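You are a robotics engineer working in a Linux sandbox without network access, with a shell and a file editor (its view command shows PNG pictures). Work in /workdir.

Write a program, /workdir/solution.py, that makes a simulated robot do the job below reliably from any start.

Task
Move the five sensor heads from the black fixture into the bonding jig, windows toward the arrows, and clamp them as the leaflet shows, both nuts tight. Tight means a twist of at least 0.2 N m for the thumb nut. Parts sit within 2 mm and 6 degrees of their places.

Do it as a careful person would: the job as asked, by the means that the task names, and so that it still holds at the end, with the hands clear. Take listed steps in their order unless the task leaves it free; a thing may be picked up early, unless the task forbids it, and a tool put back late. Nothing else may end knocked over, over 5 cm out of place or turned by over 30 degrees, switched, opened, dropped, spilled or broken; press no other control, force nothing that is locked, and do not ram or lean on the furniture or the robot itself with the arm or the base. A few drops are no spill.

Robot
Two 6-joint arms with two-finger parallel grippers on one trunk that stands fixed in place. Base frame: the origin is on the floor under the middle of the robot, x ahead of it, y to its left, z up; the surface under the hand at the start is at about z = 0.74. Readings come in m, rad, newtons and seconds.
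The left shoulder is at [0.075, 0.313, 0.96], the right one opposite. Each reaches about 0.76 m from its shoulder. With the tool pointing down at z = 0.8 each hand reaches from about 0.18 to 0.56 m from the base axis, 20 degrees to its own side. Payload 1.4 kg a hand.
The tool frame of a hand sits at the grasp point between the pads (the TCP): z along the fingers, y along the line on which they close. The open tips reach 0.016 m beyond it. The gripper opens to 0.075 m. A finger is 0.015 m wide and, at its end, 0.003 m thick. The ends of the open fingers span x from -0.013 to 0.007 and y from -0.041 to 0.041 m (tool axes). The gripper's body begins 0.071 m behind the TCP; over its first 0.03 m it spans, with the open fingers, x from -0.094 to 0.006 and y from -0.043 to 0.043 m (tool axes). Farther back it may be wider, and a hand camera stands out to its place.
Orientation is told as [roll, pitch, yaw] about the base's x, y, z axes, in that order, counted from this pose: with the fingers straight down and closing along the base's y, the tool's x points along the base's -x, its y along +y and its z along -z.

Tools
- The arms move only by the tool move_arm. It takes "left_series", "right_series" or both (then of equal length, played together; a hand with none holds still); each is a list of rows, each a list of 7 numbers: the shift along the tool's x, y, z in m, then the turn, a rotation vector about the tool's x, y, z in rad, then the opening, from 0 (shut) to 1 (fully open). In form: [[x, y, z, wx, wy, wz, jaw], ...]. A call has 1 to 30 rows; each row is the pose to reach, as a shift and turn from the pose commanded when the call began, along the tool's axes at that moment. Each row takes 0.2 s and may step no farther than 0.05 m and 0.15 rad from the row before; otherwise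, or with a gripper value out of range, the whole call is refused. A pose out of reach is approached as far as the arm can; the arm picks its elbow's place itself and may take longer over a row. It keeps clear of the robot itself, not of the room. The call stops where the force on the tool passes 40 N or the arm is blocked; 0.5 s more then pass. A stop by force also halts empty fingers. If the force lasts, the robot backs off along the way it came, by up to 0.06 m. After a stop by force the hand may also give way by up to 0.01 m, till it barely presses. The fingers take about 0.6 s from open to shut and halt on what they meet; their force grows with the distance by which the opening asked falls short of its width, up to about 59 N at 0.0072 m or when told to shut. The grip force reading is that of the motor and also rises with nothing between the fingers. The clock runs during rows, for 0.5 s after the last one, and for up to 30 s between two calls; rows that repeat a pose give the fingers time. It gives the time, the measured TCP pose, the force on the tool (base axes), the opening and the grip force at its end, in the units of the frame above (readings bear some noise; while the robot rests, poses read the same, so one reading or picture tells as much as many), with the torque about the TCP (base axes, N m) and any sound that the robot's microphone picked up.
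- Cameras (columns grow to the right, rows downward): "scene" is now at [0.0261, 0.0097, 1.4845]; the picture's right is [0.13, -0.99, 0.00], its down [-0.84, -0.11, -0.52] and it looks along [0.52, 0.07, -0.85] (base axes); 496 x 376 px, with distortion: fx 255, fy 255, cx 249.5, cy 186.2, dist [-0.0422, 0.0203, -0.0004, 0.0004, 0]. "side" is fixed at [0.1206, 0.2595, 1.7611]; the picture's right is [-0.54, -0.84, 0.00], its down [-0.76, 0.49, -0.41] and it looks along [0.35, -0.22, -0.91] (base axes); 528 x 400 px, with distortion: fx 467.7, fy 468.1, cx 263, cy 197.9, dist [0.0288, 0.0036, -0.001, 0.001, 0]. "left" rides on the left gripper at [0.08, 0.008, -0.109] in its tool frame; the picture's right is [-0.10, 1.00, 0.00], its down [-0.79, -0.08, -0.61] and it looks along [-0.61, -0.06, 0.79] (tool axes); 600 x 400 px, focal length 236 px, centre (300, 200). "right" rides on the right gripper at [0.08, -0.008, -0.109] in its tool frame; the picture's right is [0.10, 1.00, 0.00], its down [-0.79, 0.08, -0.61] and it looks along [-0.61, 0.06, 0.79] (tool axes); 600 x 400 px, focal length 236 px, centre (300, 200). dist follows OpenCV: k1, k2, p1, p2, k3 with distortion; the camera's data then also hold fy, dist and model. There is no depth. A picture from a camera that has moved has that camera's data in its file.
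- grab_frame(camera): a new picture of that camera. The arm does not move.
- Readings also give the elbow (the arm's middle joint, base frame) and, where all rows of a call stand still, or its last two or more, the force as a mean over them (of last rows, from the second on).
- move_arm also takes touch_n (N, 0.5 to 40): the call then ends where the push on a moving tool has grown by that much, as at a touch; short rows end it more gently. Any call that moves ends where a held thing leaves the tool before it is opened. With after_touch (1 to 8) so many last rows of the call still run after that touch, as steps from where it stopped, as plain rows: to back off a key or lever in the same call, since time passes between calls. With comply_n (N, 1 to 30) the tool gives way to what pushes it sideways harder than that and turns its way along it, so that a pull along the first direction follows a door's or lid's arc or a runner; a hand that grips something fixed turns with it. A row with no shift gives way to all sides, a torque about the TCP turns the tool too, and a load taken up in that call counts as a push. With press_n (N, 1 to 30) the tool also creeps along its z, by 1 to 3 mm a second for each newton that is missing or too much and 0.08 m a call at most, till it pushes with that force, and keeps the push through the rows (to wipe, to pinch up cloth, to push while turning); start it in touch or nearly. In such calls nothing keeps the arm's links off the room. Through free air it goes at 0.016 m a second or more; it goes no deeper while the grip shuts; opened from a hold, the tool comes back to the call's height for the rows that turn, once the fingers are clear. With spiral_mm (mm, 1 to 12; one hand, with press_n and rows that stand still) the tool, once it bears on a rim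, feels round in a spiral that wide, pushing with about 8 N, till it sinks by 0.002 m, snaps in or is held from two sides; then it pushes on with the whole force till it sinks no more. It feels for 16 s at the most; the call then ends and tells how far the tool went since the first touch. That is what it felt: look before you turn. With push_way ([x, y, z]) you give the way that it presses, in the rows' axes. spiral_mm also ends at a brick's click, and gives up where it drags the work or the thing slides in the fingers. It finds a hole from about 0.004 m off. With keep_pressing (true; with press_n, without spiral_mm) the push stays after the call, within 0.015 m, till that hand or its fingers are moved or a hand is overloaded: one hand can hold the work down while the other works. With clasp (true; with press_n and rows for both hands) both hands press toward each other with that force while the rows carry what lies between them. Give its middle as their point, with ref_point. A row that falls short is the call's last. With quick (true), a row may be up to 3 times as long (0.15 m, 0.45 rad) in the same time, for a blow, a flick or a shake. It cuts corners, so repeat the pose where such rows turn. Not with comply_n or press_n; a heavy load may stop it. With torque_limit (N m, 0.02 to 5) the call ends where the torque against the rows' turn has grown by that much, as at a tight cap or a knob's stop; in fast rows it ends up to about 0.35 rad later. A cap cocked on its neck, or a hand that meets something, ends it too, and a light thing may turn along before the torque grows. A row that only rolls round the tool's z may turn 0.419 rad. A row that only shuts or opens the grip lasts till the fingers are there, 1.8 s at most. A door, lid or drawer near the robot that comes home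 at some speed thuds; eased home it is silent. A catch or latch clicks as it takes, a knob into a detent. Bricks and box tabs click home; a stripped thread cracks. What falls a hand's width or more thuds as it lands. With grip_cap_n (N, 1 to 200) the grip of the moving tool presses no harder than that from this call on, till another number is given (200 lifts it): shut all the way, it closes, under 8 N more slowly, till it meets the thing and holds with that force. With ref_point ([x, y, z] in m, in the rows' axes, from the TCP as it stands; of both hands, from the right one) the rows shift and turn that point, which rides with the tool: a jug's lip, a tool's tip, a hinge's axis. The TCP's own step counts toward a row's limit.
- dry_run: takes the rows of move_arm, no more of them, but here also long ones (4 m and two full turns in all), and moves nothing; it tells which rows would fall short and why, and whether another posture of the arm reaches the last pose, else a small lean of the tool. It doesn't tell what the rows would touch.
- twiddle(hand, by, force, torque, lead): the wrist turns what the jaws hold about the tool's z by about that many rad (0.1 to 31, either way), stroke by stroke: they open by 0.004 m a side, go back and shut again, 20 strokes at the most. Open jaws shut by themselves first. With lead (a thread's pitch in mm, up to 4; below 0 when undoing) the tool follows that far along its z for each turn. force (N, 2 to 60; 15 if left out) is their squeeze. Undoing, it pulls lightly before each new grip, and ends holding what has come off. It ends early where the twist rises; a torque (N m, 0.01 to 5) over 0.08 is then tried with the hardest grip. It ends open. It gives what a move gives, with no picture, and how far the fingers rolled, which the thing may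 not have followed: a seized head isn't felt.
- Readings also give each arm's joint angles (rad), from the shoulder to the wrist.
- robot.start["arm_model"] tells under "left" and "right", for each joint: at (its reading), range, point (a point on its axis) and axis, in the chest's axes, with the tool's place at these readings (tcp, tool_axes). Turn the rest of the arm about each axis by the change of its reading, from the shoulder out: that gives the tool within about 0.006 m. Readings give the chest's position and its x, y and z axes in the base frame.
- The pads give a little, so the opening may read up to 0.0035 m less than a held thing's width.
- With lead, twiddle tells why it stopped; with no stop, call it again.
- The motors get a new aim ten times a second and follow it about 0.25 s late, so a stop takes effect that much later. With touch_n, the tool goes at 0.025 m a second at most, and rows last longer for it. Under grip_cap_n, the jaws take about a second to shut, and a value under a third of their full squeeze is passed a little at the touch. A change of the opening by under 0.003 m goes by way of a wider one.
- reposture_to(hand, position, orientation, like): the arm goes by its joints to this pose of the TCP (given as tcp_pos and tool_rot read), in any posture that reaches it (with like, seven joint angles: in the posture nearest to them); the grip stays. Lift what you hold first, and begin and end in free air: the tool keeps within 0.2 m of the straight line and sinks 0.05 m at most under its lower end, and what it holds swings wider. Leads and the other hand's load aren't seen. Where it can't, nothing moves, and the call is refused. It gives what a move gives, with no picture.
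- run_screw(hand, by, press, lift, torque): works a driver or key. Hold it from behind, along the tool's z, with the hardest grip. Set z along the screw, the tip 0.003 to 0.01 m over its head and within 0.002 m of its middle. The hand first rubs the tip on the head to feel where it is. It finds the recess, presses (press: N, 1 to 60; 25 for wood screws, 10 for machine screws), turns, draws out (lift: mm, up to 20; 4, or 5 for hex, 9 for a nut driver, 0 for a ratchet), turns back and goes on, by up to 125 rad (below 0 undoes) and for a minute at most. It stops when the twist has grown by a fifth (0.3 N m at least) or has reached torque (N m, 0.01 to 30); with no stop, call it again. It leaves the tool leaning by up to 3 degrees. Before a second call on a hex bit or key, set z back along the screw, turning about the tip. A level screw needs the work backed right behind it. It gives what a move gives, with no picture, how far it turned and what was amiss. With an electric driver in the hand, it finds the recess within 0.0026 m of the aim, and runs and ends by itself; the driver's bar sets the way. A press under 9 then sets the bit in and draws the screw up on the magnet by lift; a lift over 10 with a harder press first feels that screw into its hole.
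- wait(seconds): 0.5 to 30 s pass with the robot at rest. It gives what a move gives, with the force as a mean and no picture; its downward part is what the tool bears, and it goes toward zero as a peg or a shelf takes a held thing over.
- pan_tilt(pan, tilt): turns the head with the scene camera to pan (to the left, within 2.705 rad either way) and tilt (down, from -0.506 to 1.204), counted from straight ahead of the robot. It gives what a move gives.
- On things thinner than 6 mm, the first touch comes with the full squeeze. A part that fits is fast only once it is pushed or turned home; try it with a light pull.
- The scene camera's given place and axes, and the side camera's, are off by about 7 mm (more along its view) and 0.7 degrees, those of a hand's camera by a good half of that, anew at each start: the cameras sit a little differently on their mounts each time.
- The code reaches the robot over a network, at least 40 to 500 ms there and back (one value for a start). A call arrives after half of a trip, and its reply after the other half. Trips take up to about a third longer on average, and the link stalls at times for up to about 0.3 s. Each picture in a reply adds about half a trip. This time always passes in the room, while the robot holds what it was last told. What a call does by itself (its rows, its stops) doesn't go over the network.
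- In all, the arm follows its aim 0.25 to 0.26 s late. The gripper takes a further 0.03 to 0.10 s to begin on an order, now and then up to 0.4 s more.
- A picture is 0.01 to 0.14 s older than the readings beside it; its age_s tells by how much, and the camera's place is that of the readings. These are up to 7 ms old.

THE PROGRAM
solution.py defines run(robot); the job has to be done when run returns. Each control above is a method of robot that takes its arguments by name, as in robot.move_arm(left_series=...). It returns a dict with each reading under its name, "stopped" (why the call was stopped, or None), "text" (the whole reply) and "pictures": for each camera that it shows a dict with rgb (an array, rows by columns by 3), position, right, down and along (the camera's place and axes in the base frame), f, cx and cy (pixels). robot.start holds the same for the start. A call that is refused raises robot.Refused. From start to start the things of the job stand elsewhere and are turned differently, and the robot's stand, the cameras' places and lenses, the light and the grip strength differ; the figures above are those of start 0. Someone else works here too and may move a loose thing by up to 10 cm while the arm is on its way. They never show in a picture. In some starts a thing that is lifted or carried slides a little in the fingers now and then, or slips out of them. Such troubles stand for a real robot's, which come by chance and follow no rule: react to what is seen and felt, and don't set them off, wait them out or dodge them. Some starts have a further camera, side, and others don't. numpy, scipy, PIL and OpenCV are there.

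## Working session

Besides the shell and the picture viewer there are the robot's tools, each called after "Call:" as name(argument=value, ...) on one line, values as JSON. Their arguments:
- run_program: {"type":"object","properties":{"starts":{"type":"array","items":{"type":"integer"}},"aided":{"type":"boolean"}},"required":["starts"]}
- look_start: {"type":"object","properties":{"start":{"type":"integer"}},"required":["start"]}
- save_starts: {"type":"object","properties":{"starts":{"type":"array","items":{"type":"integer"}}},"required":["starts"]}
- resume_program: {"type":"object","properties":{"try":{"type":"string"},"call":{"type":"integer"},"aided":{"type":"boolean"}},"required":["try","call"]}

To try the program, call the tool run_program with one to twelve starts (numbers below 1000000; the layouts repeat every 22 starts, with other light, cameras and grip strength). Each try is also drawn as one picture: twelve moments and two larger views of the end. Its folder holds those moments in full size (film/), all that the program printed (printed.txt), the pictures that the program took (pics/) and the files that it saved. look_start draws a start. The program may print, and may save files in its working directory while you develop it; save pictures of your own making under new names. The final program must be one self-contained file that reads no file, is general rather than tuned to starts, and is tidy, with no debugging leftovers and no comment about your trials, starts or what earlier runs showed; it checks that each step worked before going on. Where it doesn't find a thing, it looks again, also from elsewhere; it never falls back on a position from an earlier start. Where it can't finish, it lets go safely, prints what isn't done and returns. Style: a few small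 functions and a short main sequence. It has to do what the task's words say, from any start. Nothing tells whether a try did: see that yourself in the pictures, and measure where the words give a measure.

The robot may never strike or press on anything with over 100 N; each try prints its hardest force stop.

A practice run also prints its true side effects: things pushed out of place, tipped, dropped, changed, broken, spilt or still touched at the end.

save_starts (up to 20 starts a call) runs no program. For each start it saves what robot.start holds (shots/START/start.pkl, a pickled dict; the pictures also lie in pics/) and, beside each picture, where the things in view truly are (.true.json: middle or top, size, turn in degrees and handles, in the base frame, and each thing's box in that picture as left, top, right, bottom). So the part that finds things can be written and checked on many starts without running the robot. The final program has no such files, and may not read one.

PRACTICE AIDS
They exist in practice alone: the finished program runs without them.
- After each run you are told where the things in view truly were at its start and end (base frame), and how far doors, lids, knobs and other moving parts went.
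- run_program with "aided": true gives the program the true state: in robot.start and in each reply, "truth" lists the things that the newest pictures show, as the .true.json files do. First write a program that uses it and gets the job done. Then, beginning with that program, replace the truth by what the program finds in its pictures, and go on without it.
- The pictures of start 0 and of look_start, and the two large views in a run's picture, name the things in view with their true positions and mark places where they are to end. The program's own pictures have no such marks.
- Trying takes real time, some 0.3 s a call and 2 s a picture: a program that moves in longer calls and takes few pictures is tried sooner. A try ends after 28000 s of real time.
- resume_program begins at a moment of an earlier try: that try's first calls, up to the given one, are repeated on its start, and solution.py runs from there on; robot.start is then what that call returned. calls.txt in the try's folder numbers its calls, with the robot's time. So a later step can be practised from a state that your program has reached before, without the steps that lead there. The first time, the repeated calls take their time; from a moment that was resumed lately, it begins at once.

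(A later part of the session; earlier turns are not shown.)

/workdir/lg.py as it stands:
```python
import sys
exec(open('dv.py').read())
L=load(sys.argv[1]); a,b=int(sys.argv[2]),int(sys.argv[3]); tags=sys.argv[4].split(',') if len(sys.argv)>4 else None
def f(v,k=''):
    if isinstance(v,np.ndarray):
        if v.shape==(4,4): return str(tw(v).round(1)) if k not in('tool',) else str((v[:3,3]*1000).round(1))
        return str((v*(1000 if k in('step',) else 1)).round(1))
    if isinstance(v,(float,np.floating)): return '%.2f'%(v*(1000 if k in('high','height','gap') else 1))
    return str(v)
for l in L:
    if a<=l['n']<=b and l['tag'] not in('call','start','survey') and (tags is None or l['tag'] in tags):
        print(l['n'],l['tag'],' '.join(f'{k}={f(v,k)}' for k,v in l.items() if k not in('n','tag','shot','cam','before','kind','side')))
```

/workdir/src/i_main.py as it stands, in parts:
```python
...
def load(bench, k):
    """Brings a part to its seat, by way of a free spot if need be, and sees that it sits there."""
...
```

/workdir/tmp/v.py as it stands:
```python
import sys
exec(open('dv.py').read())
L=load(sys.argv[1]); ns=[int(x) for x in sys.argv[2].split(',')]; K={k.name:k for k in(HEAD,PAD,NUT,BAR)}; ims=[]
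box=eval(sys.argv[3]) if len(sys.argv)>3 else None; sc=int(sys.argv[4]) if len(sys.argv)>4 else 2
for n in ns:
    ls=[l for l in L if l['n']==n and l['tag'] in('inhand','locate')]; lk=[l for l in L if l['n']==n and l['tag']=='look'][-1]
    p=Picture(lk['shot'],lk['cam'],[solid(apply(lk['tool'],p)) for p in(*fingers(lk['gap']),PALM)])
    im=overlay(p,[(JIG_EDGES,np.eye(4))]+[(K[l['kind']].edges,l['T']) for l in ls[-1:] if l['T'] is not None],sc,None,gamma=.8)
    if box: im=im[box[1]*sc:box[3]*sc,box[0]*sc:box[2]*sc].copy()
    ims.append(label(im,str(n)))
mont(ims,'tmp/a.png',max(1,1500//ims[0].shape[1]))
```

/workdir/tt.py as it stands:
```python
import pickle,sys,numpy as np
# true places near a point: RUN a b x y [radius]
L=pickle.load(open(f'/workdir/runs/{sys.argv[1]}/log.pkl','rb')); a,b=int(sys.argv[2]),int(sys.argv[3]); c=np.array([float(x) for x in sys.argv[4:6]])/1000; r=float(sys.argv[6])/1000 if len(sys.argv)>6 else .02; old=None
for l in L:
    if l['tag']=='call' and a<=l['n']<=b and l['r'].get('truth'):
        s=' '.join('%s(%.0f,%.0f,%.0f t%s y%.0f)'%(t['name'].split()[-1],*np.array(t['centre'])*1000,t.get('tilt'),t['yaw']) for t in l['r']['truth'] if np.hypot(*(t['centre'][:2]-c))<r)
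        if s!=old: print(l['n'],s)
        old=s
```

View /workdir/tmp/a.png

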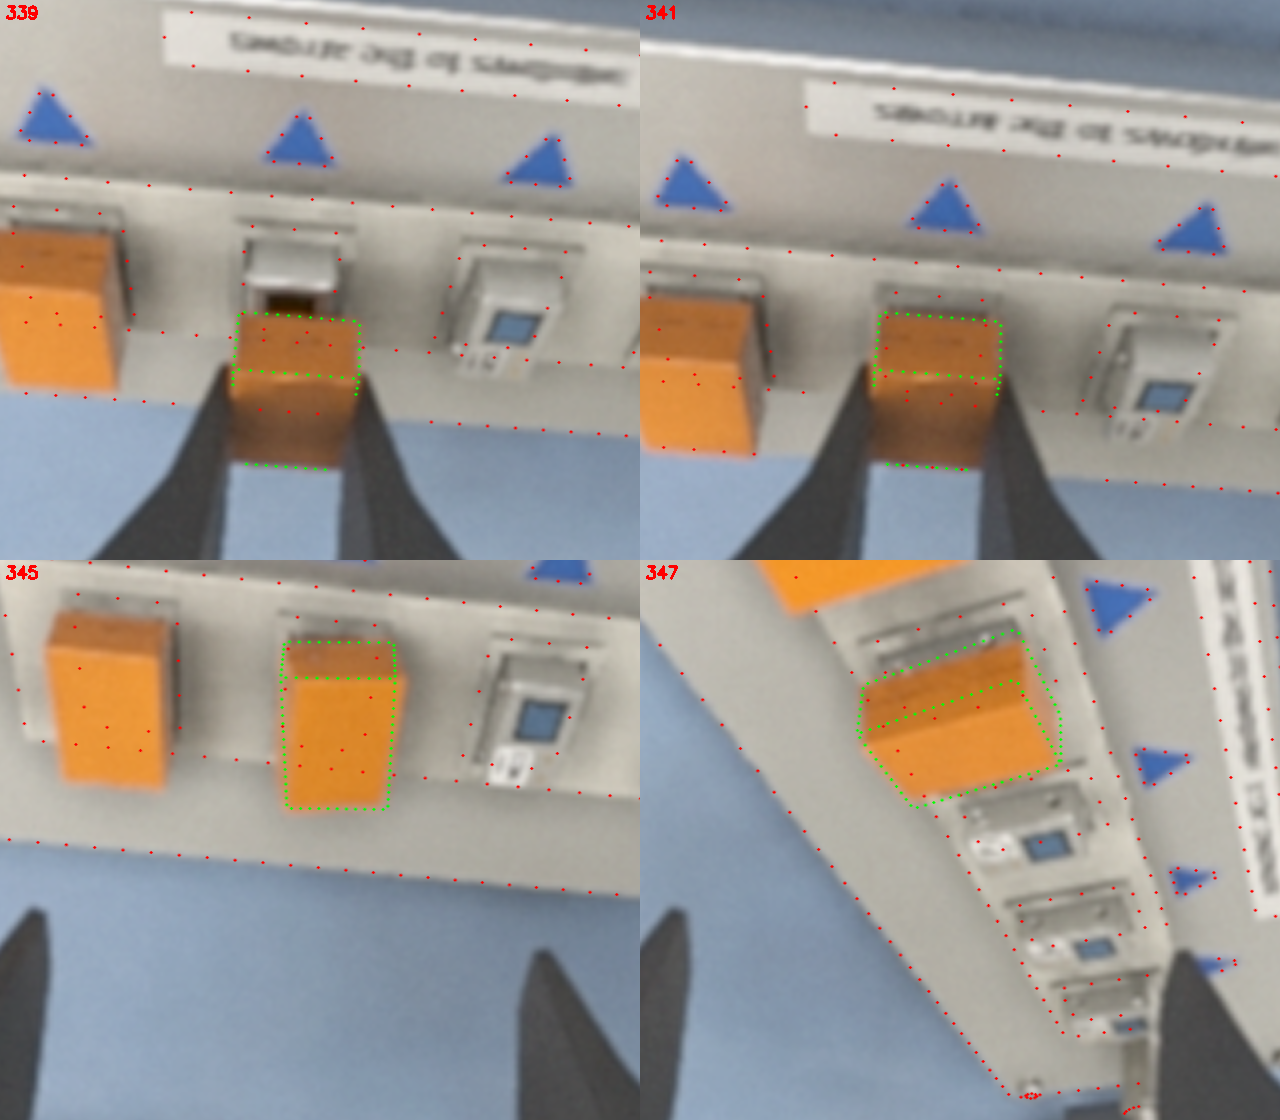

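```bash
cd /workdir; python3 - <<'E'
import pickle,numpy as np
np.set_printoptions(precision=4,suppress=True,linewidth=200)
for run,ns in (('030_start40',(340,342,343)),('030_start26',(524,526))):
    L=pickle.load(open(f'/workdir/runs/{run}/log.pkl','rb'))
    for l in L:
        if l['tag']=='call' and l['n'] in ns:
            print(l['n'],l['name']); 
            for k,v in l['args'].items(): print(k); print(np.array(v))
            print(l['r']['text'][:900])
E
sed -n 338,345p runs/030_start40/calls.txt | cut -c1-200
```

```text
340 move_arm
right_series
[[ 0.0123 -0.0046  0.0157  0.0202  0.0323 -0.0064  0.18  ]
 [ 0.0145 -0.0055  0.0182  0.0237  0.0378 -0.0074  0.18  ]
 [ 0.0166 -0.0063  0.0208  0.0271  0.0433 -0.0085  0.18  ]
 [ 0.0188 -0.0072  0.0233  0.0306  0.0488 -0.0096  0.18  ]
 [ 0.0209 -0.008   0.0258  0.0341  0.0543 -0.0107  0.18  ]
 [ 0.0231 -0.0089  0.0283  0.0375  0.0599 -0.0118  0.18  ]
 [ 0.0231 -0.0089  0.0283  0.0375  0.0599 -0.0118  0.18  ]
 [ 0.0231 -0.0089  0.0283  0.0375  0.0599 -0.0118  0.18  ]]
time: 714.6
left_tcp_pos: [0.1786, 0.5608, 0.9619]
left_tool_rot: [0.019, -0.044, 1.0]
left_force: [1.0, 1.3, 1.0]
left_mean force: [0.92, 1.79, 0.57]
left_wrist_torque: [0.01, 0.02, 0.01]
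left_finger_gap: 0.0747
left_finger_force: 0.1
left_joint angles: [-1.117, 0.182, 0.0, 1.693, 1.222, 1.585, -0.117]
left_elbow: [0.0898, 0.3611, 1.22]
right_tcp_pos: [0.495, -0.0309, 0.7834]
right_tool_rot: [0.044, -0.37, -0.033]
right_force: [-2.1, -1.6, 3.3]
right_mean force: [-2.58, -1.88, 4.05]
right_wrist_torque: [0.02, 0.03, 0.03]
right_finger_gap: 0.0172
right_finger_force: 26.9
right_joint angles: [0.564, 0.937, 0.0, 1.25, 0.621, 1.738, 0.56]
right_elbow: [0.2571, -0.176, 1.116]
right joints allow a turn about the tool's z of: [1.396, -2.618]
chest position: [-0.0001, 0.0002, 0.9601]
chest axes: [[1.0, 0.0, 0.0001], [0.0, 1.0, 0.0], [-0.0001, 0.0, 1.0]]
head pan, tilt: [-0.002, 0.998]
342 move_arm
right_series
[[-0.0141  0.0051 -0.0191 -0.0244 -0.039   0.0077  0.18  ]
 [-0.0141  0.0051 -0.0191 -0.0244 -0.039   0.0077  0.18  ]
 [-0.0141  0.0051 -0.0191 -0.0244 -0.039   0.0077  0.18  ]
 [-0.0141  0.0051 -0.0191 -0.0244 -0.039   0.0077  0.3975]
 [-0.0141  0.0051 -0.0191 -0.0244 -0.039   0.0077  0.3975]
 [-0.0141  0.0051 -0.0191 -0.0244 -0.039   0.0077  0.3975]
 [-0.0141  0.0051 -0.0191 -0.0244 -0.039   0.0077  0.3975]
 [-0.0141  0.0051 -0.0191 -0.0244 -0.039   0.0077  0.3975]]
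time: 717.9
left_tcp_pos: [0.1786, 0.5607, 0.9619]
left_tool_rot: [0.019, -0.044, 1.0]
left_force: [0.5, 0.8, 0.6]
left_mean force: [0.79, 1.66, 0.27]
left_wrist_torque: [-0.01, -0.01, 0.0]
left_finger_gap: 0.0747
left_finger_force: 0.0
left_joint angles: [-1.117, 0.18, 0.0, 1.693, 1.222, 1.585, -0.117]
left_elbow: [0.0898, 0.3611, 1.22]
right_tcp_pos: [0.4955, -0.0303, 0.7848]
right_tool_rot: [0.045, -0.372, -0.033]
right_force: [-0.5, -0.6, -0.2]
right_mean force: [-0.97, -0.37, -0.32]
right_wrist_torque: [-0.01, -0.07, 0.01]
right_finger_gap: 0.0302
right_finger_force: 0.2
right_joint angles: [0.564, 0.934, 0.0, 1.248, 0.623, 1.738, 0.56]
right_elbow: [0.2561, -0.1761, 1.117]
right joints allow a turn about the tool's z of: [1.396, -2.618]
chest position: [-0.0001, 0.0002, 0.9601]
chest axes: [[1.0, 0.0, 0.0], [0.0, 1.0, 0.0], [0.0, 0.0, 1.0]]
head pan, tilt: [-0.002, 0.998]
343 move_arm
right_series
[[-0.012   0.0043 -0.0161 -0.0206 -0.0329  0.0065  0.3975]
 [-0.0139  0.005  -0.0188 -0.0241 -0.0384  0.0076  0.3975]
 [-0.0159  0.0057 -0.0216 -0.0275 -0.0439  0.0086  0.3975]
 [-0.0178  0.0064 -0.0243 -0.031  -0.0494  0.0097  0.3975]
 [-0.0197  0.007  -0.0271 -0.0344 -0.0549  0.0108  0.3975]
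 [-0.0197  0.007  -0.0271 -0.0344 -0.0549  0.0108  0.3975]
 [-0.0197  0.007  -0.0271 -0.0344 -0.0549  0.0108  0.3975]]
time: 720.1
left_tcp_pos: [0.1787, 0.5607, 0.9619]
left_tool_rot: [0.019, -0.044, 1.0]
left_force: [1.7, 2.6, 1.1]
left_mean force: [0.85, 1.97, 0.55]
left_wrist_torque: [0.02, 0.01, 0.01]
left_finger_gap: 0.0747
left_finger_force: 0.1
left_joint angles: [-1.117, 0.18, 0.0, 1.693, 1.222, 1.585, -0.117]
left_elbow: [0.0898, 0.3611, 1.22]
right_tcp_pos: [0.5008, -0.0273, 0.8029]
right_tool_rot: [0.066, -0.401, -0.042]
right_force: [4.3, 2.8, -1.3]
right_mean force: [3.66, 2.36, -2.3]
right_wrist_torque: [0.03, -0.05, 0.02]
right_finger_gap: 0.0302
right_finger_force: 0.1
right_joint angles: [0.564, 0.899, 0.0, 1.246, 0.625, 1.738, 0.56]
right_elbow: [0.252, -0.179, 1.124]
right joints allow a turn about the tool's z of: [1.396, -2.618]
chest position: [-0.0001, 0.0002, 0.9601]
chest axes: [[1.0, 0.0, 0.0], [0.0, 1.0, 0.0], [0.0, 0.0, 1.0]]
head pan, tilt: [-0.002, 0.998]
524 move_arm
left_series
[[ 0.0107  0.0012  0.0124 -0.0073  0.0341  0.0004  0.18  ]
 [ 0.0129  0.0015  0.0147 -0.0088  0.0408  0.001   0.18  ]
 [ 0.015   0.0018  0.017  -0.0104  0.0475  0.0016  0.18  ]
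 [ 0.0172  0.0021  0.0193 -0.012   0.0542  0.0022  0.18  ]
 [ 0.0194  0.0024  0.0216 -0.0136  0.0608  0.0027  0.18  ]
 [ 0.0216  0.0027  0.0239 -0.0151  0.0675  0.0033  0.18  ]
 [ 0.0238  0.003   0.0261 -0.0167  0.0742  0.0039  0.18  ]
 [ 0.026   0.0034  0.0284 -0.0183  0.0809  0.0045  0.18  ]
 [ 0.026   0.0034  0.0284 -0.0183  0.0809  0.0045  0.18  ]
 [ 0.026   0.0034  0.0284 -0.0183  0.0809  0.0045  0.18  ]]
time: 1068.0
left_tcp_pos: [0.4972, 0.2204, 0.7796]
left_tool_rot: [0.009, -0.314, 0.056]
left_force: [-1.8, -0.2, 3.1]
left_mean force: [-2.67, 0.67, 3.25]
left_wrist_torque: [-0.01, 0.05, 0.01]
left_finger_gap: 0.017
left_finger_force: 35.0
left_joint angles: [0.188, 0.744, 0.0, 1.621, 0.473, 1.653, 0.232]
left_elbow: [0.255, 0.2629, 1.1542]
right_tcp_pos: [0.1795, -0.5577, 0.962]
right_tool_rot: [-0.019, -0.024, -1.019]
right_force: [0.5, 1.0, -2.0]
right_mean force: [-0.44, 1.08, -0.56]
right_wrist_torque: [-0.03, -0.04, 0.03]
right_finger_gap: 0.0314
right_finger_force: 0.0
right_joint angles: [-1.114, 0.19, 0.0, 1.684, 1.241, 1.587, -0.093]
right_elbow: [0.091, -0.3631, 1.2188]
left joints allow a turn about the tool's z of: [2.269, -1.745]
chest position: [-0.0, -0.0, 0.9601]
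chest axes: [[1.0, 0.0, 0.0], [0.0, 1.0, 0.0], [0.0, 0.0, 1.0]]
head pan, tilt: [0.0, 0.998]
526 move_arm
left_series
[[-0.0125 -0.0016 -0.0154  0.0099 -0.0418 -0.0036  0.18  ]
 [-0.0125 -0.0016 -0.0154  0.0099 -0.0418 -0.0036  0.18  ]
 [-0.0125 -0.0016 -0.0154  0.0099 -0.0418 -0.0036  0.18  ]
 [-0.0125 -0.0016 -0.0154  0.0099 -0.0418 -0.0036  0.375 ]
 [-0.0125 -0.0016 -0.0154  0.0099 -0.0418 -0.0036  0.375 ]
 [-0.0125 -0.0016 -0.0154  0.0099 -0.0418 -0.0036  0.375 ]
 [-0.0125 -0.0016 -0.0154  0.0099 -0.0418 -0.0036  0.375 ]
 [-0.0125 -0.0016 -0.0154  0.0099 -0.0418 -0.0036  0.375 ]]
time: 1071.4
left_tcp_pos: [0.4976, 0.2204, 0.7804]
left_tool_rot: [0.007, -0.318, 0.056]
left_force: [1.0, 0.0, -1.0]
left_mean force: [1.11, -0.02, -0.16]
left_wrist_torque: [-0.02, 0.0, -0.03]
left_finger_gap: 0.0282
left_finger_force: 0.0
left_joint angles: [0.188, 0.742, 0.0, 1.621, 0.473, 1.653, 0.232]
left_elbow: [0.2549, 0.2629, 1.1551]
right_tcp_pos: [0.1795, -0.5577, 0.9621]
right_tool_rot: [-0.019, -0.024, -1.019]
right_force: [-1.2, 1.4, -0.5]
right_mean force: [-0.5, 0.92, -0.5]
right_wrist_torque: [-0.03, 0.0, 0.03]
right_finger_gap: 0.0314
right_finger_force: 0.2
right_joint angles: [-1.114, 0.19, 0.0, 1.684, 1.241, 1.587, -0.093]
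right_elbow: [0.091, -0.3631, 1.2188]
left joints allow a turn about the tool's z of: [2.269, -1.745]
chest position: [-0.0, -0.0, 0.9601]
chest axes: [[1.0, 0.0, 0.0], [0.0, 1.0, 0.0], [0.0, 0.0, 1.0]]
head pan, tilt: [0.0, 0.998]
338 711.6 s move_arm
339 711.9 s grab_frame
340 714.6 s move_arm
341 714.9 s grab_frame
342 717.9 s move_arm
343 720.1 s move_arm
344 723.3 s move_arm
345 723.6 s grab_frame
```

```bash
cd /workdir; cp solution.py tmp/solution_030.py; cp -r src tmp/src_030; cat > solution.py <<'E'
import numpy as np
def run(robot):
    def show(tag,r):
        print(tag,r['right_finger_gap'],r['right_finger_force'],r['right_tcp_pos'],' '.join('%s(%.0f,%.0f,%.0f t%s)'%(t['name'].split()[-1],*np.array(t['centre'])*1000,t.get('tilt')) for t in r.get('truth',[]) if np.hypot(t['centre'][0]-.5,t['centre'][1]+.036)<.015))
    row=[-0.0141,0.0051,-0.0191,-0.0244,-0.039,0.0077]
    show('same',robot.move_arm(right_series=[row+[.18]]*3+[row+[.3975]]*5))
E
```

```text
(no output)
```

Call:
resume_program(try="030_start40", call=341, aided=true)

```text
start 40: the program ran to its end; ended at 718 s after 1 calls; force stops 0; side effects: none; picture: runs/031_start40/film.png
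truly, at the start (base frame, m): sensor head middle [0.52, 0.363, 0.779], turned -90.0 degrees; pressure pad middle [0.365, 0.04, 0.745], turned 176.0 degrees; sensor head middle [0.52, 0.324, 0.779], turned -90.0 degrees; pressure pad middle [0.317, -0.356, 0.745], turned -83.0 degrees; sensor head middle [0.52, 0.285, 0.779], turned -90.0 degrees; pressure pad middle [0.381, -0.093, 0.745], turned -91.0 degrees; sensor head middle [0.52, 0.246, 0.779], turned -90.0 degrees; pressure pad middle [0.543, -0.327, 0.749], turned 49.0 degrees; sensor head middle [0.52, 0.207, 0.779], turned -90.0 degrees; pressure pad middle [0.362, -0.309, 0.745], turned 152.0 degrees; clamp bar middle [0.633, 0.095, 0.745], turned 77.0 degrees; thumb nut middle [0.654, -0.194, 0.747], turned -31.0 degrees; thumb nut middle [0.394, -0.038, 0.747], turned 74.0 degrees; kitting tray middle [0.525, -0.325, 0.744], turned -88.0 degrees
truly, at the end (base frame, m): sensor head middle [0.5, 0.072, 0.761], turned 0.0 degrees; pressure pad middle [0.5, -0.034, 0.769], turned -180.0 degrees; sensor head middle [0.5, 0.036, 0.761], turned 0.0 degrees; pressure pad middle [0.317, -0.356, 0.745], turned -83.0 degrees; sensor head middle [0.5, 0.0, 0.761], turned 0.0 degrees; pressure pad middle [0.5, -0.072, 0.767], turned -180.0 degrees; sensor head middle [0.5, -0.036, 0.761], turned 0.0 degrees; pressure pad middle [0.543, -0.327, 0.749], turned 49.0 degrees; sensor head middle [0.5, -0.072, 0.761], turned 0.0 degrees; pressure pad middle [0.362, -0.309, 0.745], turned 152.0 degrees; clamp bar middle [0.316, 0.04, 0.745], turned 89.0 degrees; thumb nut middle [0.654, -0.194, 0.747], turned -31.0 degrees; thumb nut middle [0.394, -0.038, 0.747], turned 74.0 degrees; kitting tray middle [0.525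, -0.325, 0.744], turned -88.0 degrees; leaflet middle [0.798, -0.079, 0.873], turned -94.0 degrees
same 0.0302 0.0 [0.4953, -0.0302, 0.7847] pad(500,-34,769 t14) head(500,-36,761 t0)
```

```bash
cd /workdir; cat > solution.py <<'E'
import numpy as np
def run(robot):
    def show(tag,r):
        print(tag,r['right_finger_gap'],r['right_finger_force'],r['right_tcp_pos'],' '.join('%s(%.0f,%.0f,%.0f t%s)'%(t['name'].split()[-1],*np.array(t['centre'])*1000,t.get('tilt')) for t in r.get('truth',[]) if np.hypot(t['centre'][0]-.5,t['centre'][1]+.036)<.015))
    row=[-0.0141,0.0051,-0.0191,-0.0244,-0.039,0.0077]
    show('relax',robot.move_arm(right_series=[row+[.18]]*3))
    for g in (16.7,19.9,23.1,29.8):
        show(g,robot.move_arm(right_series=[[0]*6+[g/75]]*3))
E
```

```text
(no output)
```

Call:
resume_program(try="030_start40", call=341, aided=true)

```text
start 40: the program ran to its end; ended at 722 s after 5 calls; force stops 0; side effects: none; picture: runs/032_start40/film.png
truly, at the start (base frame, m): sensor head middle [0.52, 0.363, 0.779], turned -90.0 degrees; pressure pad middle [0.365, 0.04, 0.745], turned 176.0 degrees; sensor head middle [0.52, 0.324, 0.779], turned -90.0 degrees; pressure pad middle [0.317, -0.356, 0.745], turned -83.0 degrees; sensor head middle [0.52, 0.285, 0.779], turned -90.0 degrees; pressure pad middle [0.381, -0.093, 0.745], turned -91.0 degrees; sensor head middle [0.52, 0.246, 0.779], turned -90.0 degrees; pressure pad middle [0.543, -0.327, 0.749], turned 49.0 degrees; sensor head middle [0.52, 0.207, 0.779], turned -90.0 degrees; pressure pad middle [0.362, -0.309, 0.745], turned 152.0 degrees; clamp bar middle [0.633, 0.095, 0.745], turned 77.0 degrees; thumb nut middle [0.654, -0.194, 0.747], turned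 -31.0 degrees; thumb nut middle [0.394, -0.038, 0.747], turned 74.0 degrees; kitting tray middle [0.525, -0.325, 0.744], turned -88.0 degrees
truly, at the end (base frame, m): sensor head middle [0.5, 0.072, 0.761], turned 0.0 degrees; pressure pad middle [0.5, -0.036, 0.767], turned -180.0 degrees; sensor head middle [0.5, 0.036, 0.761], turned 0.0 degrees; pressure pad middle [0.317, -0.356, 0.745], turned -83.0 degrees; sensor head middle [0.5, 0.0, 0.761], turned 0.0 degrees; pressure pad middle [0.5, -0.072, 0.767], turned -180.0 degrees; sensor head middle [0.5, -0.036, 0.761], turned 0.0 degrees; pressure pad middle [0.543, -0.327, 0.749], turned 49.0 degrees; sensor head middle [0.5, -0.072, 0.761], turned 0.0 degrees; pressure pad middle [0.362, -0.309, 0.745], turned 152.0 degrees; clamp bar middle [0.316, 0.04, 0.745], turned 89.0 degrees; thumb nut middle [0.654, -0.194, 0.747], turned -31.0 degrees; thumb nut middle [0.394, -0.038, 0.747], turned 74.0 degrees; kitting tray middle [0.525, -0.325, 0.744], turned -88.0 degrees; leaflet middle [0.798, -0.079, 0.873], turned -94.0 degrees
relax 0.0172 26.3 [0.4954, -0.0305, 0.7847] pad(500,-36,767 t1) head(500,-36,761 t1)
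16.7 0.0177 7.2 [0.4955, -0.0304, 0.7849] pad(500,-36,767 t1) head(500,-36,761 t1)
19.9 0.0194 0.0 [0.4955, -0.0303, 0.785] pad(500,-36,767 t0) head(500,-36,761 t0)
23.1 0.0234 0.1 [0.4955, -0.0302, 0.785] pad(500,-36,767 t0) head(500,-36,761 t0)
29.8 0.0294 0.0 [0.4958, -0.0306, 0.7851] pad(500,-36,767 t0) head(500,-36,761 t0)
```

```bash
cd /workdir; cat > solution.py <<'E'
import numpy as np
def run(robot):
    def show(tag,r):
        print(tag,r['right_finger_gap'],r['right_finger_force'],r['right_tcp_pos'],' '.join('%s(%.0f,%.0f,%.0f t%s)'%(t['name'].split()[-1],*np.array(t['centre'])*1000,t.get('tilt')) for t in r.get('truth',[]) if np.hypot(t['centre'][0]-.5,t['centre'][1]+.036)<.015))
    row=[-0.0141,0.0051,-0.0191,-0.0244,-0.039,0.0077]
    show('relax',robot.move_arm(right_series=[row+[.18]]*3))
    for k in range(6):
        show('open',robot.move_arm(right_series=[[0]*6+[29.8/75]]*5))
        show('shut',robot.move_arm(right_series=[[0]*6+[.18]]*5))
E
```

```text
(no output)
```

Call:
resume_program(try="030_start40", call=341, aided=true)

```text
start 40: the program ran to its end; ended at 741 s after 13 calls; force stops 0; side effects: bond pad is still touched; picture: runs/033_start40/film.png
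truly, at the start (base frame, m): sensor head middle [0.52, 0.363, 0.779], turned -90.0 degrees; pressure pad middle [0.365, 0.04, 0.745], turned 176.0 degrees; sensor head middle [0.52, 0.324, 0.779], turned -90.0 degrees; pressure pad middle [0.317, -0.356, 0.745], turned -83.0 degrees; sensor head middle [0.52, 0.285, 0.779], turned -90.0 degrees; pressure pad middle [0.381, -0.093, 0.745], turned -91.0 degrees; sensor head middle [0.52, 0.246, 0.779], turned -90.0 degrees; pressure pad middle [0.543, -0.327, 0.749], turned 49.0 degrees; sensor head middle [0.52, 0.207, 0.779], turned -90.0 degrees; pressure pad middle [0.362, -0.309, 0.745], turned 152.0 degrees; clamp bar middle [0.633, 0.095, 0.745], turned 77.0 degrees; thumb nut middle [0.654, -0.194, 0.747], turned -31.0 degrees; thumb nut middle [0.394, -0.038, 0.747], turned 74.0 degrees; kitting tray middle [0.525, -0.325, 0.744], turned -88.0 degrees
truly, at the end (base frame, m): sensor head middle [0.5, 0.072, 0.761], turned 0.0 degrees; pressure pad middle [0.5, -0.036, 0.768], turned 180.0 degrees; sensor head middle [0.5, 0.036, 0.761], turned 0.0 degrees; pressure pad middle [0.317, -0.356, 0.745], turned -83.0 degrees; sensor head middle [0.5, 0.0, 0.761], turned 0.0 degrees; pressure pad middle [0.5, -0.072, 0.767], turned -180.0 degrees; sensor head middle [0.5, -0.036, 0.761], turned 0.0 degrees; pressure pad middle [0.543, -0.327, 0.749], turned 49.0 degrees; sensor head middle [0.5, -0.072, 0.761], turned 0.0 degrees; pressure pad middle [0.362, -0.309, 0.745], turned 152.0 degrees; clamp bar middle [0.316, 0.04, 0.745], turned 89.0 degrees; thumb nut middle [0.654, -0.194, 0.747], turned -31.0 degrees; thumb nut middle [0.394, -0.038, 0.747], turned 74.0 degrees; kitting tray middle [0.525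, -0.325, 0.744], turned -88.0 degrees; leaflet middle [0.798, -0.079, 0.873], turned -94.0 degrees
relax 0.0172 26.3 [0.4955, -0.0305, 0.7847] pad(500,-36,767 t1) head(500,-36,761 t1)
open 0.0302 0.1 [0.4955, -0.0304, 0.7849] pad(500,-35,769 t12) head(500,-36,761 t0)
shut 0.0175 31.3 [0.4954, -0.0302, 0.785] pad(501,-36,769 t1) head(500,-36,762 t4)
open 0.0295 0.2 [0.4956, -0.0304, 0.7851] pad(500,-36,767 t0) head(500,-36,761 t0)
shut 0.0172 26.2 [0.4955, -0.0302, 0.7851] pad(500,-36,768 t0) head(500,-36,761 t0)
open 0.0302 0.0 [0.4958, -0.0306, 0.7852] pad(500,-36,767 t0) head(500,-36,761 t0)
shut 0.0173 26.0 [0.4956, -0.0303, 0.7852] pad(500,-36,768 t2) head(500,-36,761 t0)
open 0.0302 0.0 [0.4954, -0.0299, 0.7853] pad(500,-36,767 t0) head(500,-36,761 t0)
shut 0.0172 26.0 [0.4955, -0.0301, 0.7853] pad(500,-36,768 t0) head(500,-36,761 t0)
open 0.0302 0.0 [0.4955, -0.03, 0.7853] pad(500,-36,767 t0) head(500,-36,761 t0)
shut 0.0172 25.9 [0.4956, -0.0301, 0.7854] pad(500,-36,768 t0) head(500,-36,761 t0)
open 0.0302 0.1 [0.4956, -0.03, 0.7855] pad(500,-36,767 t0) head(500,-36,761 t0)
shut 0.0172 25.6 [0.4957, -0.0301, 0.7855] pad(500,-36,768 t0) head(500,-36,761 t0)
```

```bash
cd /workdir; cp tmp/solution_030.py solution.py; cat runs/030_start31/printed.txt | tail -30; python3 tt.py 030_start31 0 2000 527 -425 30 | head; python3 lg.py 030_start31 600 900 plan,trouble,skip | cut -c1-220
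```

```text
T 100 the fingers did not shut on the sensor head
T 666 the thumb nut is not where it was
T 673 the thumb nut is not where it was
T 681 the thumb nut is not where it was
T 689 the thumb nut is not where it was
T 700 the thumb nut is not where it was
T 707 the thumb nut is not where it was
T 715 the thumb nut is not where it was
T 722 the thumb nut is not where it was
T 729 the thumb nut is not where it was
Not done (no thumb nut comes to its seat): 1 x thumb nut not in place; the nuts are not both tight.
1 nut(527,-425,749 t18 y71)
629 plan what=thumb nut at=[  11.7 -304.2   -8.    -0.    -0.   179.5] arm=right grip=y0 l20 r0 a2 to=[   0. -108.   38.    0.    0.   30.] cost=0.51
663 plan what=thumb nut at=[  28.5 -476.1  -12.     0.    -0.   132.2] arm=right grip=y0 l20 r0 a2 to=[-130.  -40.  -12.    0.    0.   45.] cost=0.70
666 trouble why=the thumb nut is not where it was
670 plan what=thumb nut at=[  28.5 -476.1  -12.     0.    -0.    89.8] arm=right grip=y0 l20 r0 a2 to=[-130.  -40.  -12.    0.    0.   45.] cost=0.72
673 trouble why=the thumb nut is not where it was
678 plan what=thumb nut at=[  28.5 -476.1  -12.     0.    -0.    89.1] arm=right grip=y0 l20 r0 a2 to=[-130.  -40.  -12.    0.    0.   45.] cost=0.90
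681 trouble why=the thumb nut is not where it was
686 plan what=thumb nut at=[  28.5 -476.1  -12.     0.    -0.    90.4] arm=right grip=y0 l20 r0 a2 to=[-130.  -40.  -12.    0.    0.   45.] cost=0.71
689 trouble why=the thumb nut is not where it was
694 plan what=thumb nut at=[  28.5 -476.1  -12.    -0.    -0.    89.8] arm=right grip=y0 l20 r0 a2 to=[-130.  -40.  -12.    0.    0.   45.] cost=0.72
700 trouble why=the thumb nut is not where it was
704 plan what=thumb nut at=[  28.5 -476.1  -12.     0.    -0.    92.1] arm=right grip=y0 l20 r0 a2 to=[-130.  -40.  -12.    0.    0.   45.] cost=0.70
707 trouble why=the thumb nut is not where it was
712 plan what=thumb nut at=[  28.5 -476.1  -12.    -0.    -0.    87.6] arm=right grip=y0 l20 r0 a2 to=[-130.  -40.  -12.    0.    0.   45.] cost=0.84
715 trouble why=the thumb nut is not where it was
719 plan what=thumb nut at=[  28.5 -476.1  -12.     0.    -0.    88.3] arm=right grip=y0 l20 r0 a2 to=[-130.  -40.  -12.    0.    0.   45.] cost=1.12
722 trouble why=the thumb nut is not where it was
726 plan what=thumb nut at=[  28.5 -476.1  -12.     0.    -0.    88. ] arm=right grip=y0 l20 r0 a2 to=[-130.  -40.  -12.    0.    0.   45.] cost=1.02
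729 trouble why=the thumb nut is not where it was
```

```bash
cd /workdir; python3 lg.py 030_start31 660 675 locate,look | cut -c1-200; python3 tmp/v.py 030_start31 663,666,670,673 '(200,70,400,260)' 3; python3 - <<'E'
import glob,json
seen=set()
for f in sorted(glob.glob('/workdir/shots/*/pics/*scene*.true.json')):
    d=json.load(open(f)); d=d if isinstance(d,list) else d.get('things',d)
    for t in d:
        if isinstance(t,dict) and (t.get('tilt') or 0)>2: print(f.split('/')[3],t['name'],t.get('tilt'),t.get('centre') or t.get('middle'))
E
```

```text
663 look tool=[  38.7 -472.7   55.9] gap=75.00 fixed=False share=0.00 count=0
663 locate T=[  27.2 -477.8  -11.8    0.    -0.   132.2] share=0.56
666 look tool=[  37.  -476.3   28. ] gap=40.90 fixed=False share=0.00 count=0
666 locate T=[  27.  -480.6  -11.9    0.     0.   -74.7] share=0.35
670 look tool=[  38.7 -476.2   57.3] gap=75.00 fixed=False share=0.00 count=0
670 locate T=[  26.9 -478.7  -11.9    0.    -0.    89.8] share=0.57
673 look tool=[  36.9 -477.8   27.5] gap=40.90 fixed=False share=0.00 count=0
673 locate T=[  25.3 -477.8  -11.8    0.     0.   -95.2] share=0.36
9 thumb nut 18 [0.527, -0.425, 0.749]
```

View /workdir/tmp/a.png

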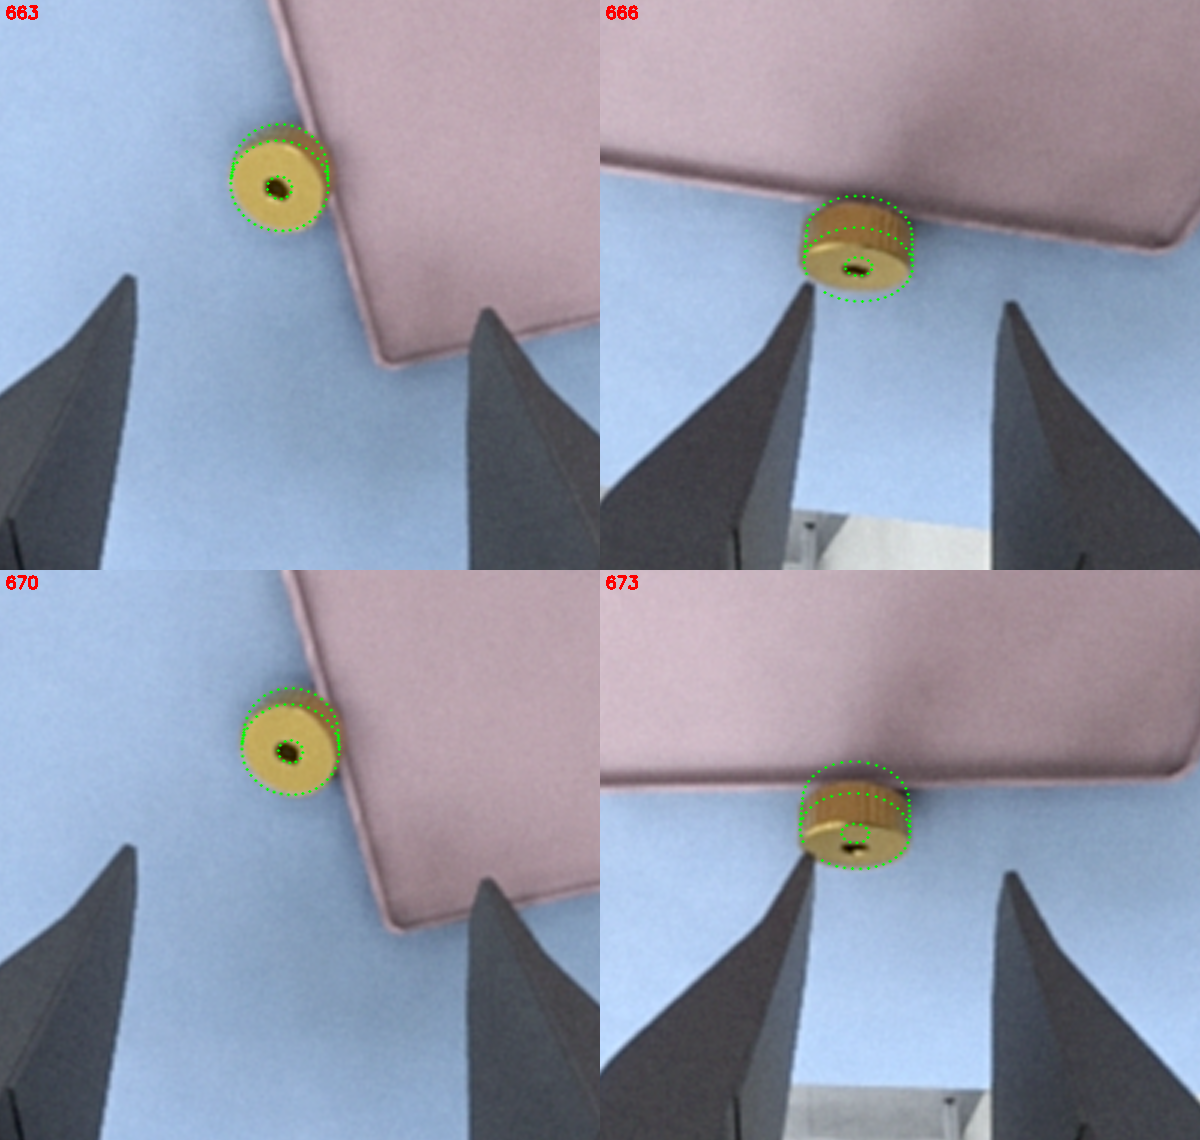

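```bash
cd /workdir; for s in 23 25 30 33 34 36 37 41 43; do echo == $s; grep '^T' runs/030_start$s/printed.txt | cut -c1-110 | head -14; done; python3 lg.py 030_start34 640 760 plan,trouble,line,held,shut,contact,inhand | cut -c1-170
```

```text
== 23
T 350 MISPLACED 4 [-0.31  0.28  0.91] -3
== 25
== 30
T 62 the left arm stopped: stopped in row 13 (left hand): the held thing le
T 502 the pressure pad is not where it was
T 583 the pressure pad is not where it was
T 612 MISPLACED 8 [0.34 0.59 1.19] 0
T 660 the pressure pad is not where it was
T 699 the pressure pad is not where it was
T 738 the pressure pad is not where it was
T 777 the pressure pad is not where it was
T 816 the pressure pad is not where it was
T 855 the pressure pad is not where it was
T 894 the pressure pad is not where it was
T 900 the left arm stopped: stopped in row 18 (left hand): the force on the 
T 970 the left arm stopped: stopped in row 18 (left hand): the force on the 
T 1030 the left arm stopped: stopped in row 18 (left hand): the force on the 
== 33
T 47 the clamp bar is not where it was
T 593 the left hand does not come to its aim
== 34
T 164 the fingers did not shut on the sensor head
T 668 the left hand does not come to its aim
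T 723 the left arm stopped: stopped in row 8 (left hand): the held thing lef
T 850 the right arm stopped: stopped in row 4 (right hand): the held thing l
== 36
T 123 the fingers did not shut on the sensor head
== 37
T 87 the fingers did not shut on the sensor head
== 41
== 43
T 204 the fingers did not shut on the sensor head
T 209 the right arm stopped: stopped in row 14 (right hand): the force on th
T 350 the fingers did not shut on the sensor head
T 404 the fingers did not shut on the sensor head
T 657 the pressure pad is not where it was
T 906 the left hand does not come to its aim
641 inhand T=[ -0.6  -8.1  36.8  -1.9  -2.8 -90.1] share=0.79 moved=[-0.6 -0.2 -2.6  0.  -3.3  0.4]
641 contact high=15.97 miss=[ 8.1 -0.6 16.   0.5 -3.  -0.1] aim=(0, 0)
644 inhand T=[  3.4  -7.3  54.5  -1.4  -4.7 -90.1] share=0.78 moved=[-2.3 -0.  -1.6 -0.  -3.4  0.4]
644 line off=16.04 step=[-11.3  -0.    0.   12.6 -58.6  -4.7] height=9.29
647 inhand T=[  3.3  -0.2  51.3   1.7  -2.3 -89.9] share=0.81 moved=[-2.3 -0.  -1.8 -0.1 -3.3  0.4]
647 line off=3.12 step=[-0.6  0.   0.   1.4  4.   0.6] height=8.09
649 inhand T=[  2.4 -13.6  51.2   1.5  -2.3 -90. ] share=0.83 moved=[10.1  0.  -1.4 -0.1 -3.1  0.4]
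649 line off=31.54 step=[25.3 -0.   0.  24.9  9.8 25.7] height=7.82
652 inhand T=[  3.5  -1.1  50.8   0.9  -1.4 -89.9] share=0.85 moved=[10.1  0.  -1.4 -0.1 -3.   0.4]
652 line off=2.95 step=[ 0.  -0.   0.   4.3  1.2  1.8] height=7.48
654 inhand T=[  2.4   9.2  50.5   0.9  -1.4 -89.9] share=0.75 moved=[-0.2 -0.1 -2.1 -0.1 -3.1  0.4]
654 line off=25.16 step=[-19.7   0.    0.  -18.4  -5.1 -19.2] height=7.31
657 inhand T=[  0.7  -1.   50.5   1.2  -2.2 -90.3] share=0.80 moved=[-0.5 -0.1 -2.6 -0.  -3.4  0.4]
657 line off=4.00 step=[-0.4  0.   0.  -5.4 -4.7 -5.4] height=7.08
660 inhand T=[  4.3  -0.6  51.1   1.8  -2.2 -90. ] share=0.77 moved=[-1.1 -0.  -2.   0.  -3.1  0.4]
660 line off=4.86 step=[ 0.  -0.   0.   5.5  5.6 -2. ] height=7.93
663 inhand T=[  2.2  -6.8  51.9   2.8  -0.7 -90.1] share=0.70 moved=[ 5.1  0.2 -0.8  0.1 -1.4  0. ]
663 line off=14.26 step=[24.6  0.   0.   9.  38.6 17.3] height=9.83
666 inhand T=[  4.4   7.3  52.9  -0.7  -2.8 -89.6] share=0.79 moved=[-2.4 -0.  -1.6 -0.  -3.2  0.4]
666 line off=21.36 step=[-29.7  -0.    0.  -10.9 -37.3 -19.7] height=8.67
668 trouble why=the left hand does not come to its aim
705 plan what=clamp bar at=[-190.1  -81.8  -12.    -0.    -0.   110. ] arm=left grip=y0 l25 r0 a-36 to=[  0.    0.   20.8  -0.   -0.  -90. ] cost=1.33
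710 line off=2.82 step=[ 0.   0.   0.  -1.9 18.2  9.7] height=15.86
713 line off=2.19 step=[ 0.  -0.   0.  10.7 -7.7 -0.8] height=16.30
716 line off=1.02 step=[ 0.   0.   0.  -5.6  0.8 -1.7] height=16.13
720 shut gap=17.10 force=51.90
720 held miss=[-1.1 -1.   0.1 -0.3  0.   0. ] fixed=True
723 trouble why=the left arm stopped: stopped in row 8 (left hand): the held thing left the tool; the comm
756 plan what=clamp bar at=[-186.2  -81.8  -12.    -0.    -0.   109.8] arm=left grip=y0 l25 r0 a-36 to=[  0.    0.   20.8  -0.   -0.  -90. ] cost=1.33
```

```bash
cd /workdir; python3 lg.py 030_start34 610 641 plan,trouble,line,held,shut,contact,inhand | cut -c1-170; python3 tt.py 030_start34 630 670 500 0 400 | grep -o '^[0-9]*\|bar([^)]*)' | paste - - | head -30; python3 tmp/v.py 030_start34 647,649,654,663 '(120,20,480,400)' 2
```

```text
611 line off=3.89 step=[ 0.  -0.   0.  20.8 -8.5 12.4] height=14.60
614 line off=0.78 step=[ 0.  -0.   0.   3.5 -0.5  4.2] height=13.26
617 shut gap=17.10 force=46.60
617 held miss=[ 2.7 -0.3 -0.7  1.  -1.4  0.1] fixed=True
621 inhand T=[  3.7  -5.9  51.2   0.9  -0.4 -89.5] share=0.89 moved=[ 6.8 -0.4 -1.8 -0.1 -0.  -0.2]
621 line off=12.70 step=[14.1  0.   0.  14.  17.3 21.6] height=8.40
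624 inhand T=[  1.3  -1.3  49.9   0.3  -0.4 -90.1] share=0.91 moved=[ 6.8 -0.4 -2.5 -0.  -0.4 -0.2]
624 line off=2.45 step=[ 0.  -0.   0.  -1.8 -3.8 -1. ] height=6.86
627 inhand T=[  2.5   0.4  49.7   0.9   0.1 -90. ] share=0.88 moved=[ 7.1 -0.3 -2.1 -0.2 -0.1 -0.2]
627 line off=3.37 step=[ 0.  -0.   0.  -0.6  6.5 -0.6] height=7.19
630 inhand T=[  2.5   0.6  49.9   0.8  -0.1 -90. ] share=0.88 moved=[ 6.5 -0.3 -2.1 -0.1 -0.2 -0.2]
630 line off=3.93 step=[ 0.  -0.   0.  -1.3  7.7 -0.7] height=7.19
633 inhand T=[  2.6  12.5  52.1  -0.1  -1.2 -89.7] share=0.84 moved=[-6.2  0.1 -0.4 -0.  -1.3  0.1]
633 line off=33.93 step=[-29.9   0.    0.  -26.2 -15.9 -25.3] height=8.69
636 inhand T=[  2.6   2.4  49.8   1.9  -0.8 -89.5] share=0.85 moved=[-8.   0.4 -2.8  0.1 -0.1  0.6]
636 line off=8.61 step=[ 0.   0.   0.  -3.7 16.7  7. ] height=7.08
639 inhand T=[  2.2  -1.1  50.8   1.1  -1.6 -89.9] share=0.80 moved=[-8.   0.4 -2.7  0.1 -0.1  0.6]
639 line off=0.66 step=[ 0.  -0.   0.  -0.3 -0.6  1. ] height=7.65
641 inhand T=[ -0.6  -8.1  36.8  -1.9  -2.8 -90.1] share=0.79 moved=[-0.6 -0.2 -2.6  0.  -3.3  0.4]
641 contact high=15.97 miss=[ 8.1 -0.6 16.   0.5 -3.  -0.1] aim=(0, 0)
630	bar(502,51,808 t1 y-90)
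632	bar(502,50,808 t1 y-90)
634	bar(497,34,805 t3 y-91)
635	bar(502,38,805 t3 y-90)
637	bar(502,36,806 t2 y-90)
638	bar(501,35,807 t2 y-90)
640	bar(499,35,796 t3 y-90)
642	bar(500,35,803 t3 y-90)
643	bar(503,34,813 t4 y-90)
645	bar(502,40,809 t2 y-90)
646	bar(503,41,809 t3 y-90)
648	bar(502,40,809 t2 y-90)
650	bar(505,56,809 t2 y-89)
651	bar(503,52,809 t2 y-90)
653	bar(502,52,809 t1 y-90)
655	bar(498,41,809 t2 y-91)
656	bar(500,42,809 t2 y-90)
658	bar(501,43,809 t2 y-90)
659	bar(504,42,809 t3 y-90)
661	bar(501,42,809 t2 y-90)
662	bar(502,42,809 t2 y-90)
664	bar(506,50,811 t2 y-89)
665	bar(504,48,811 t2 y-90)
667	bar(498,35,810 t2 y-91)
668	bar(500,39,809 t2 y-90)
669	bar(309,-37,857 t3 y-72)
670	bar(313,-35,755 t4 y-70)
```

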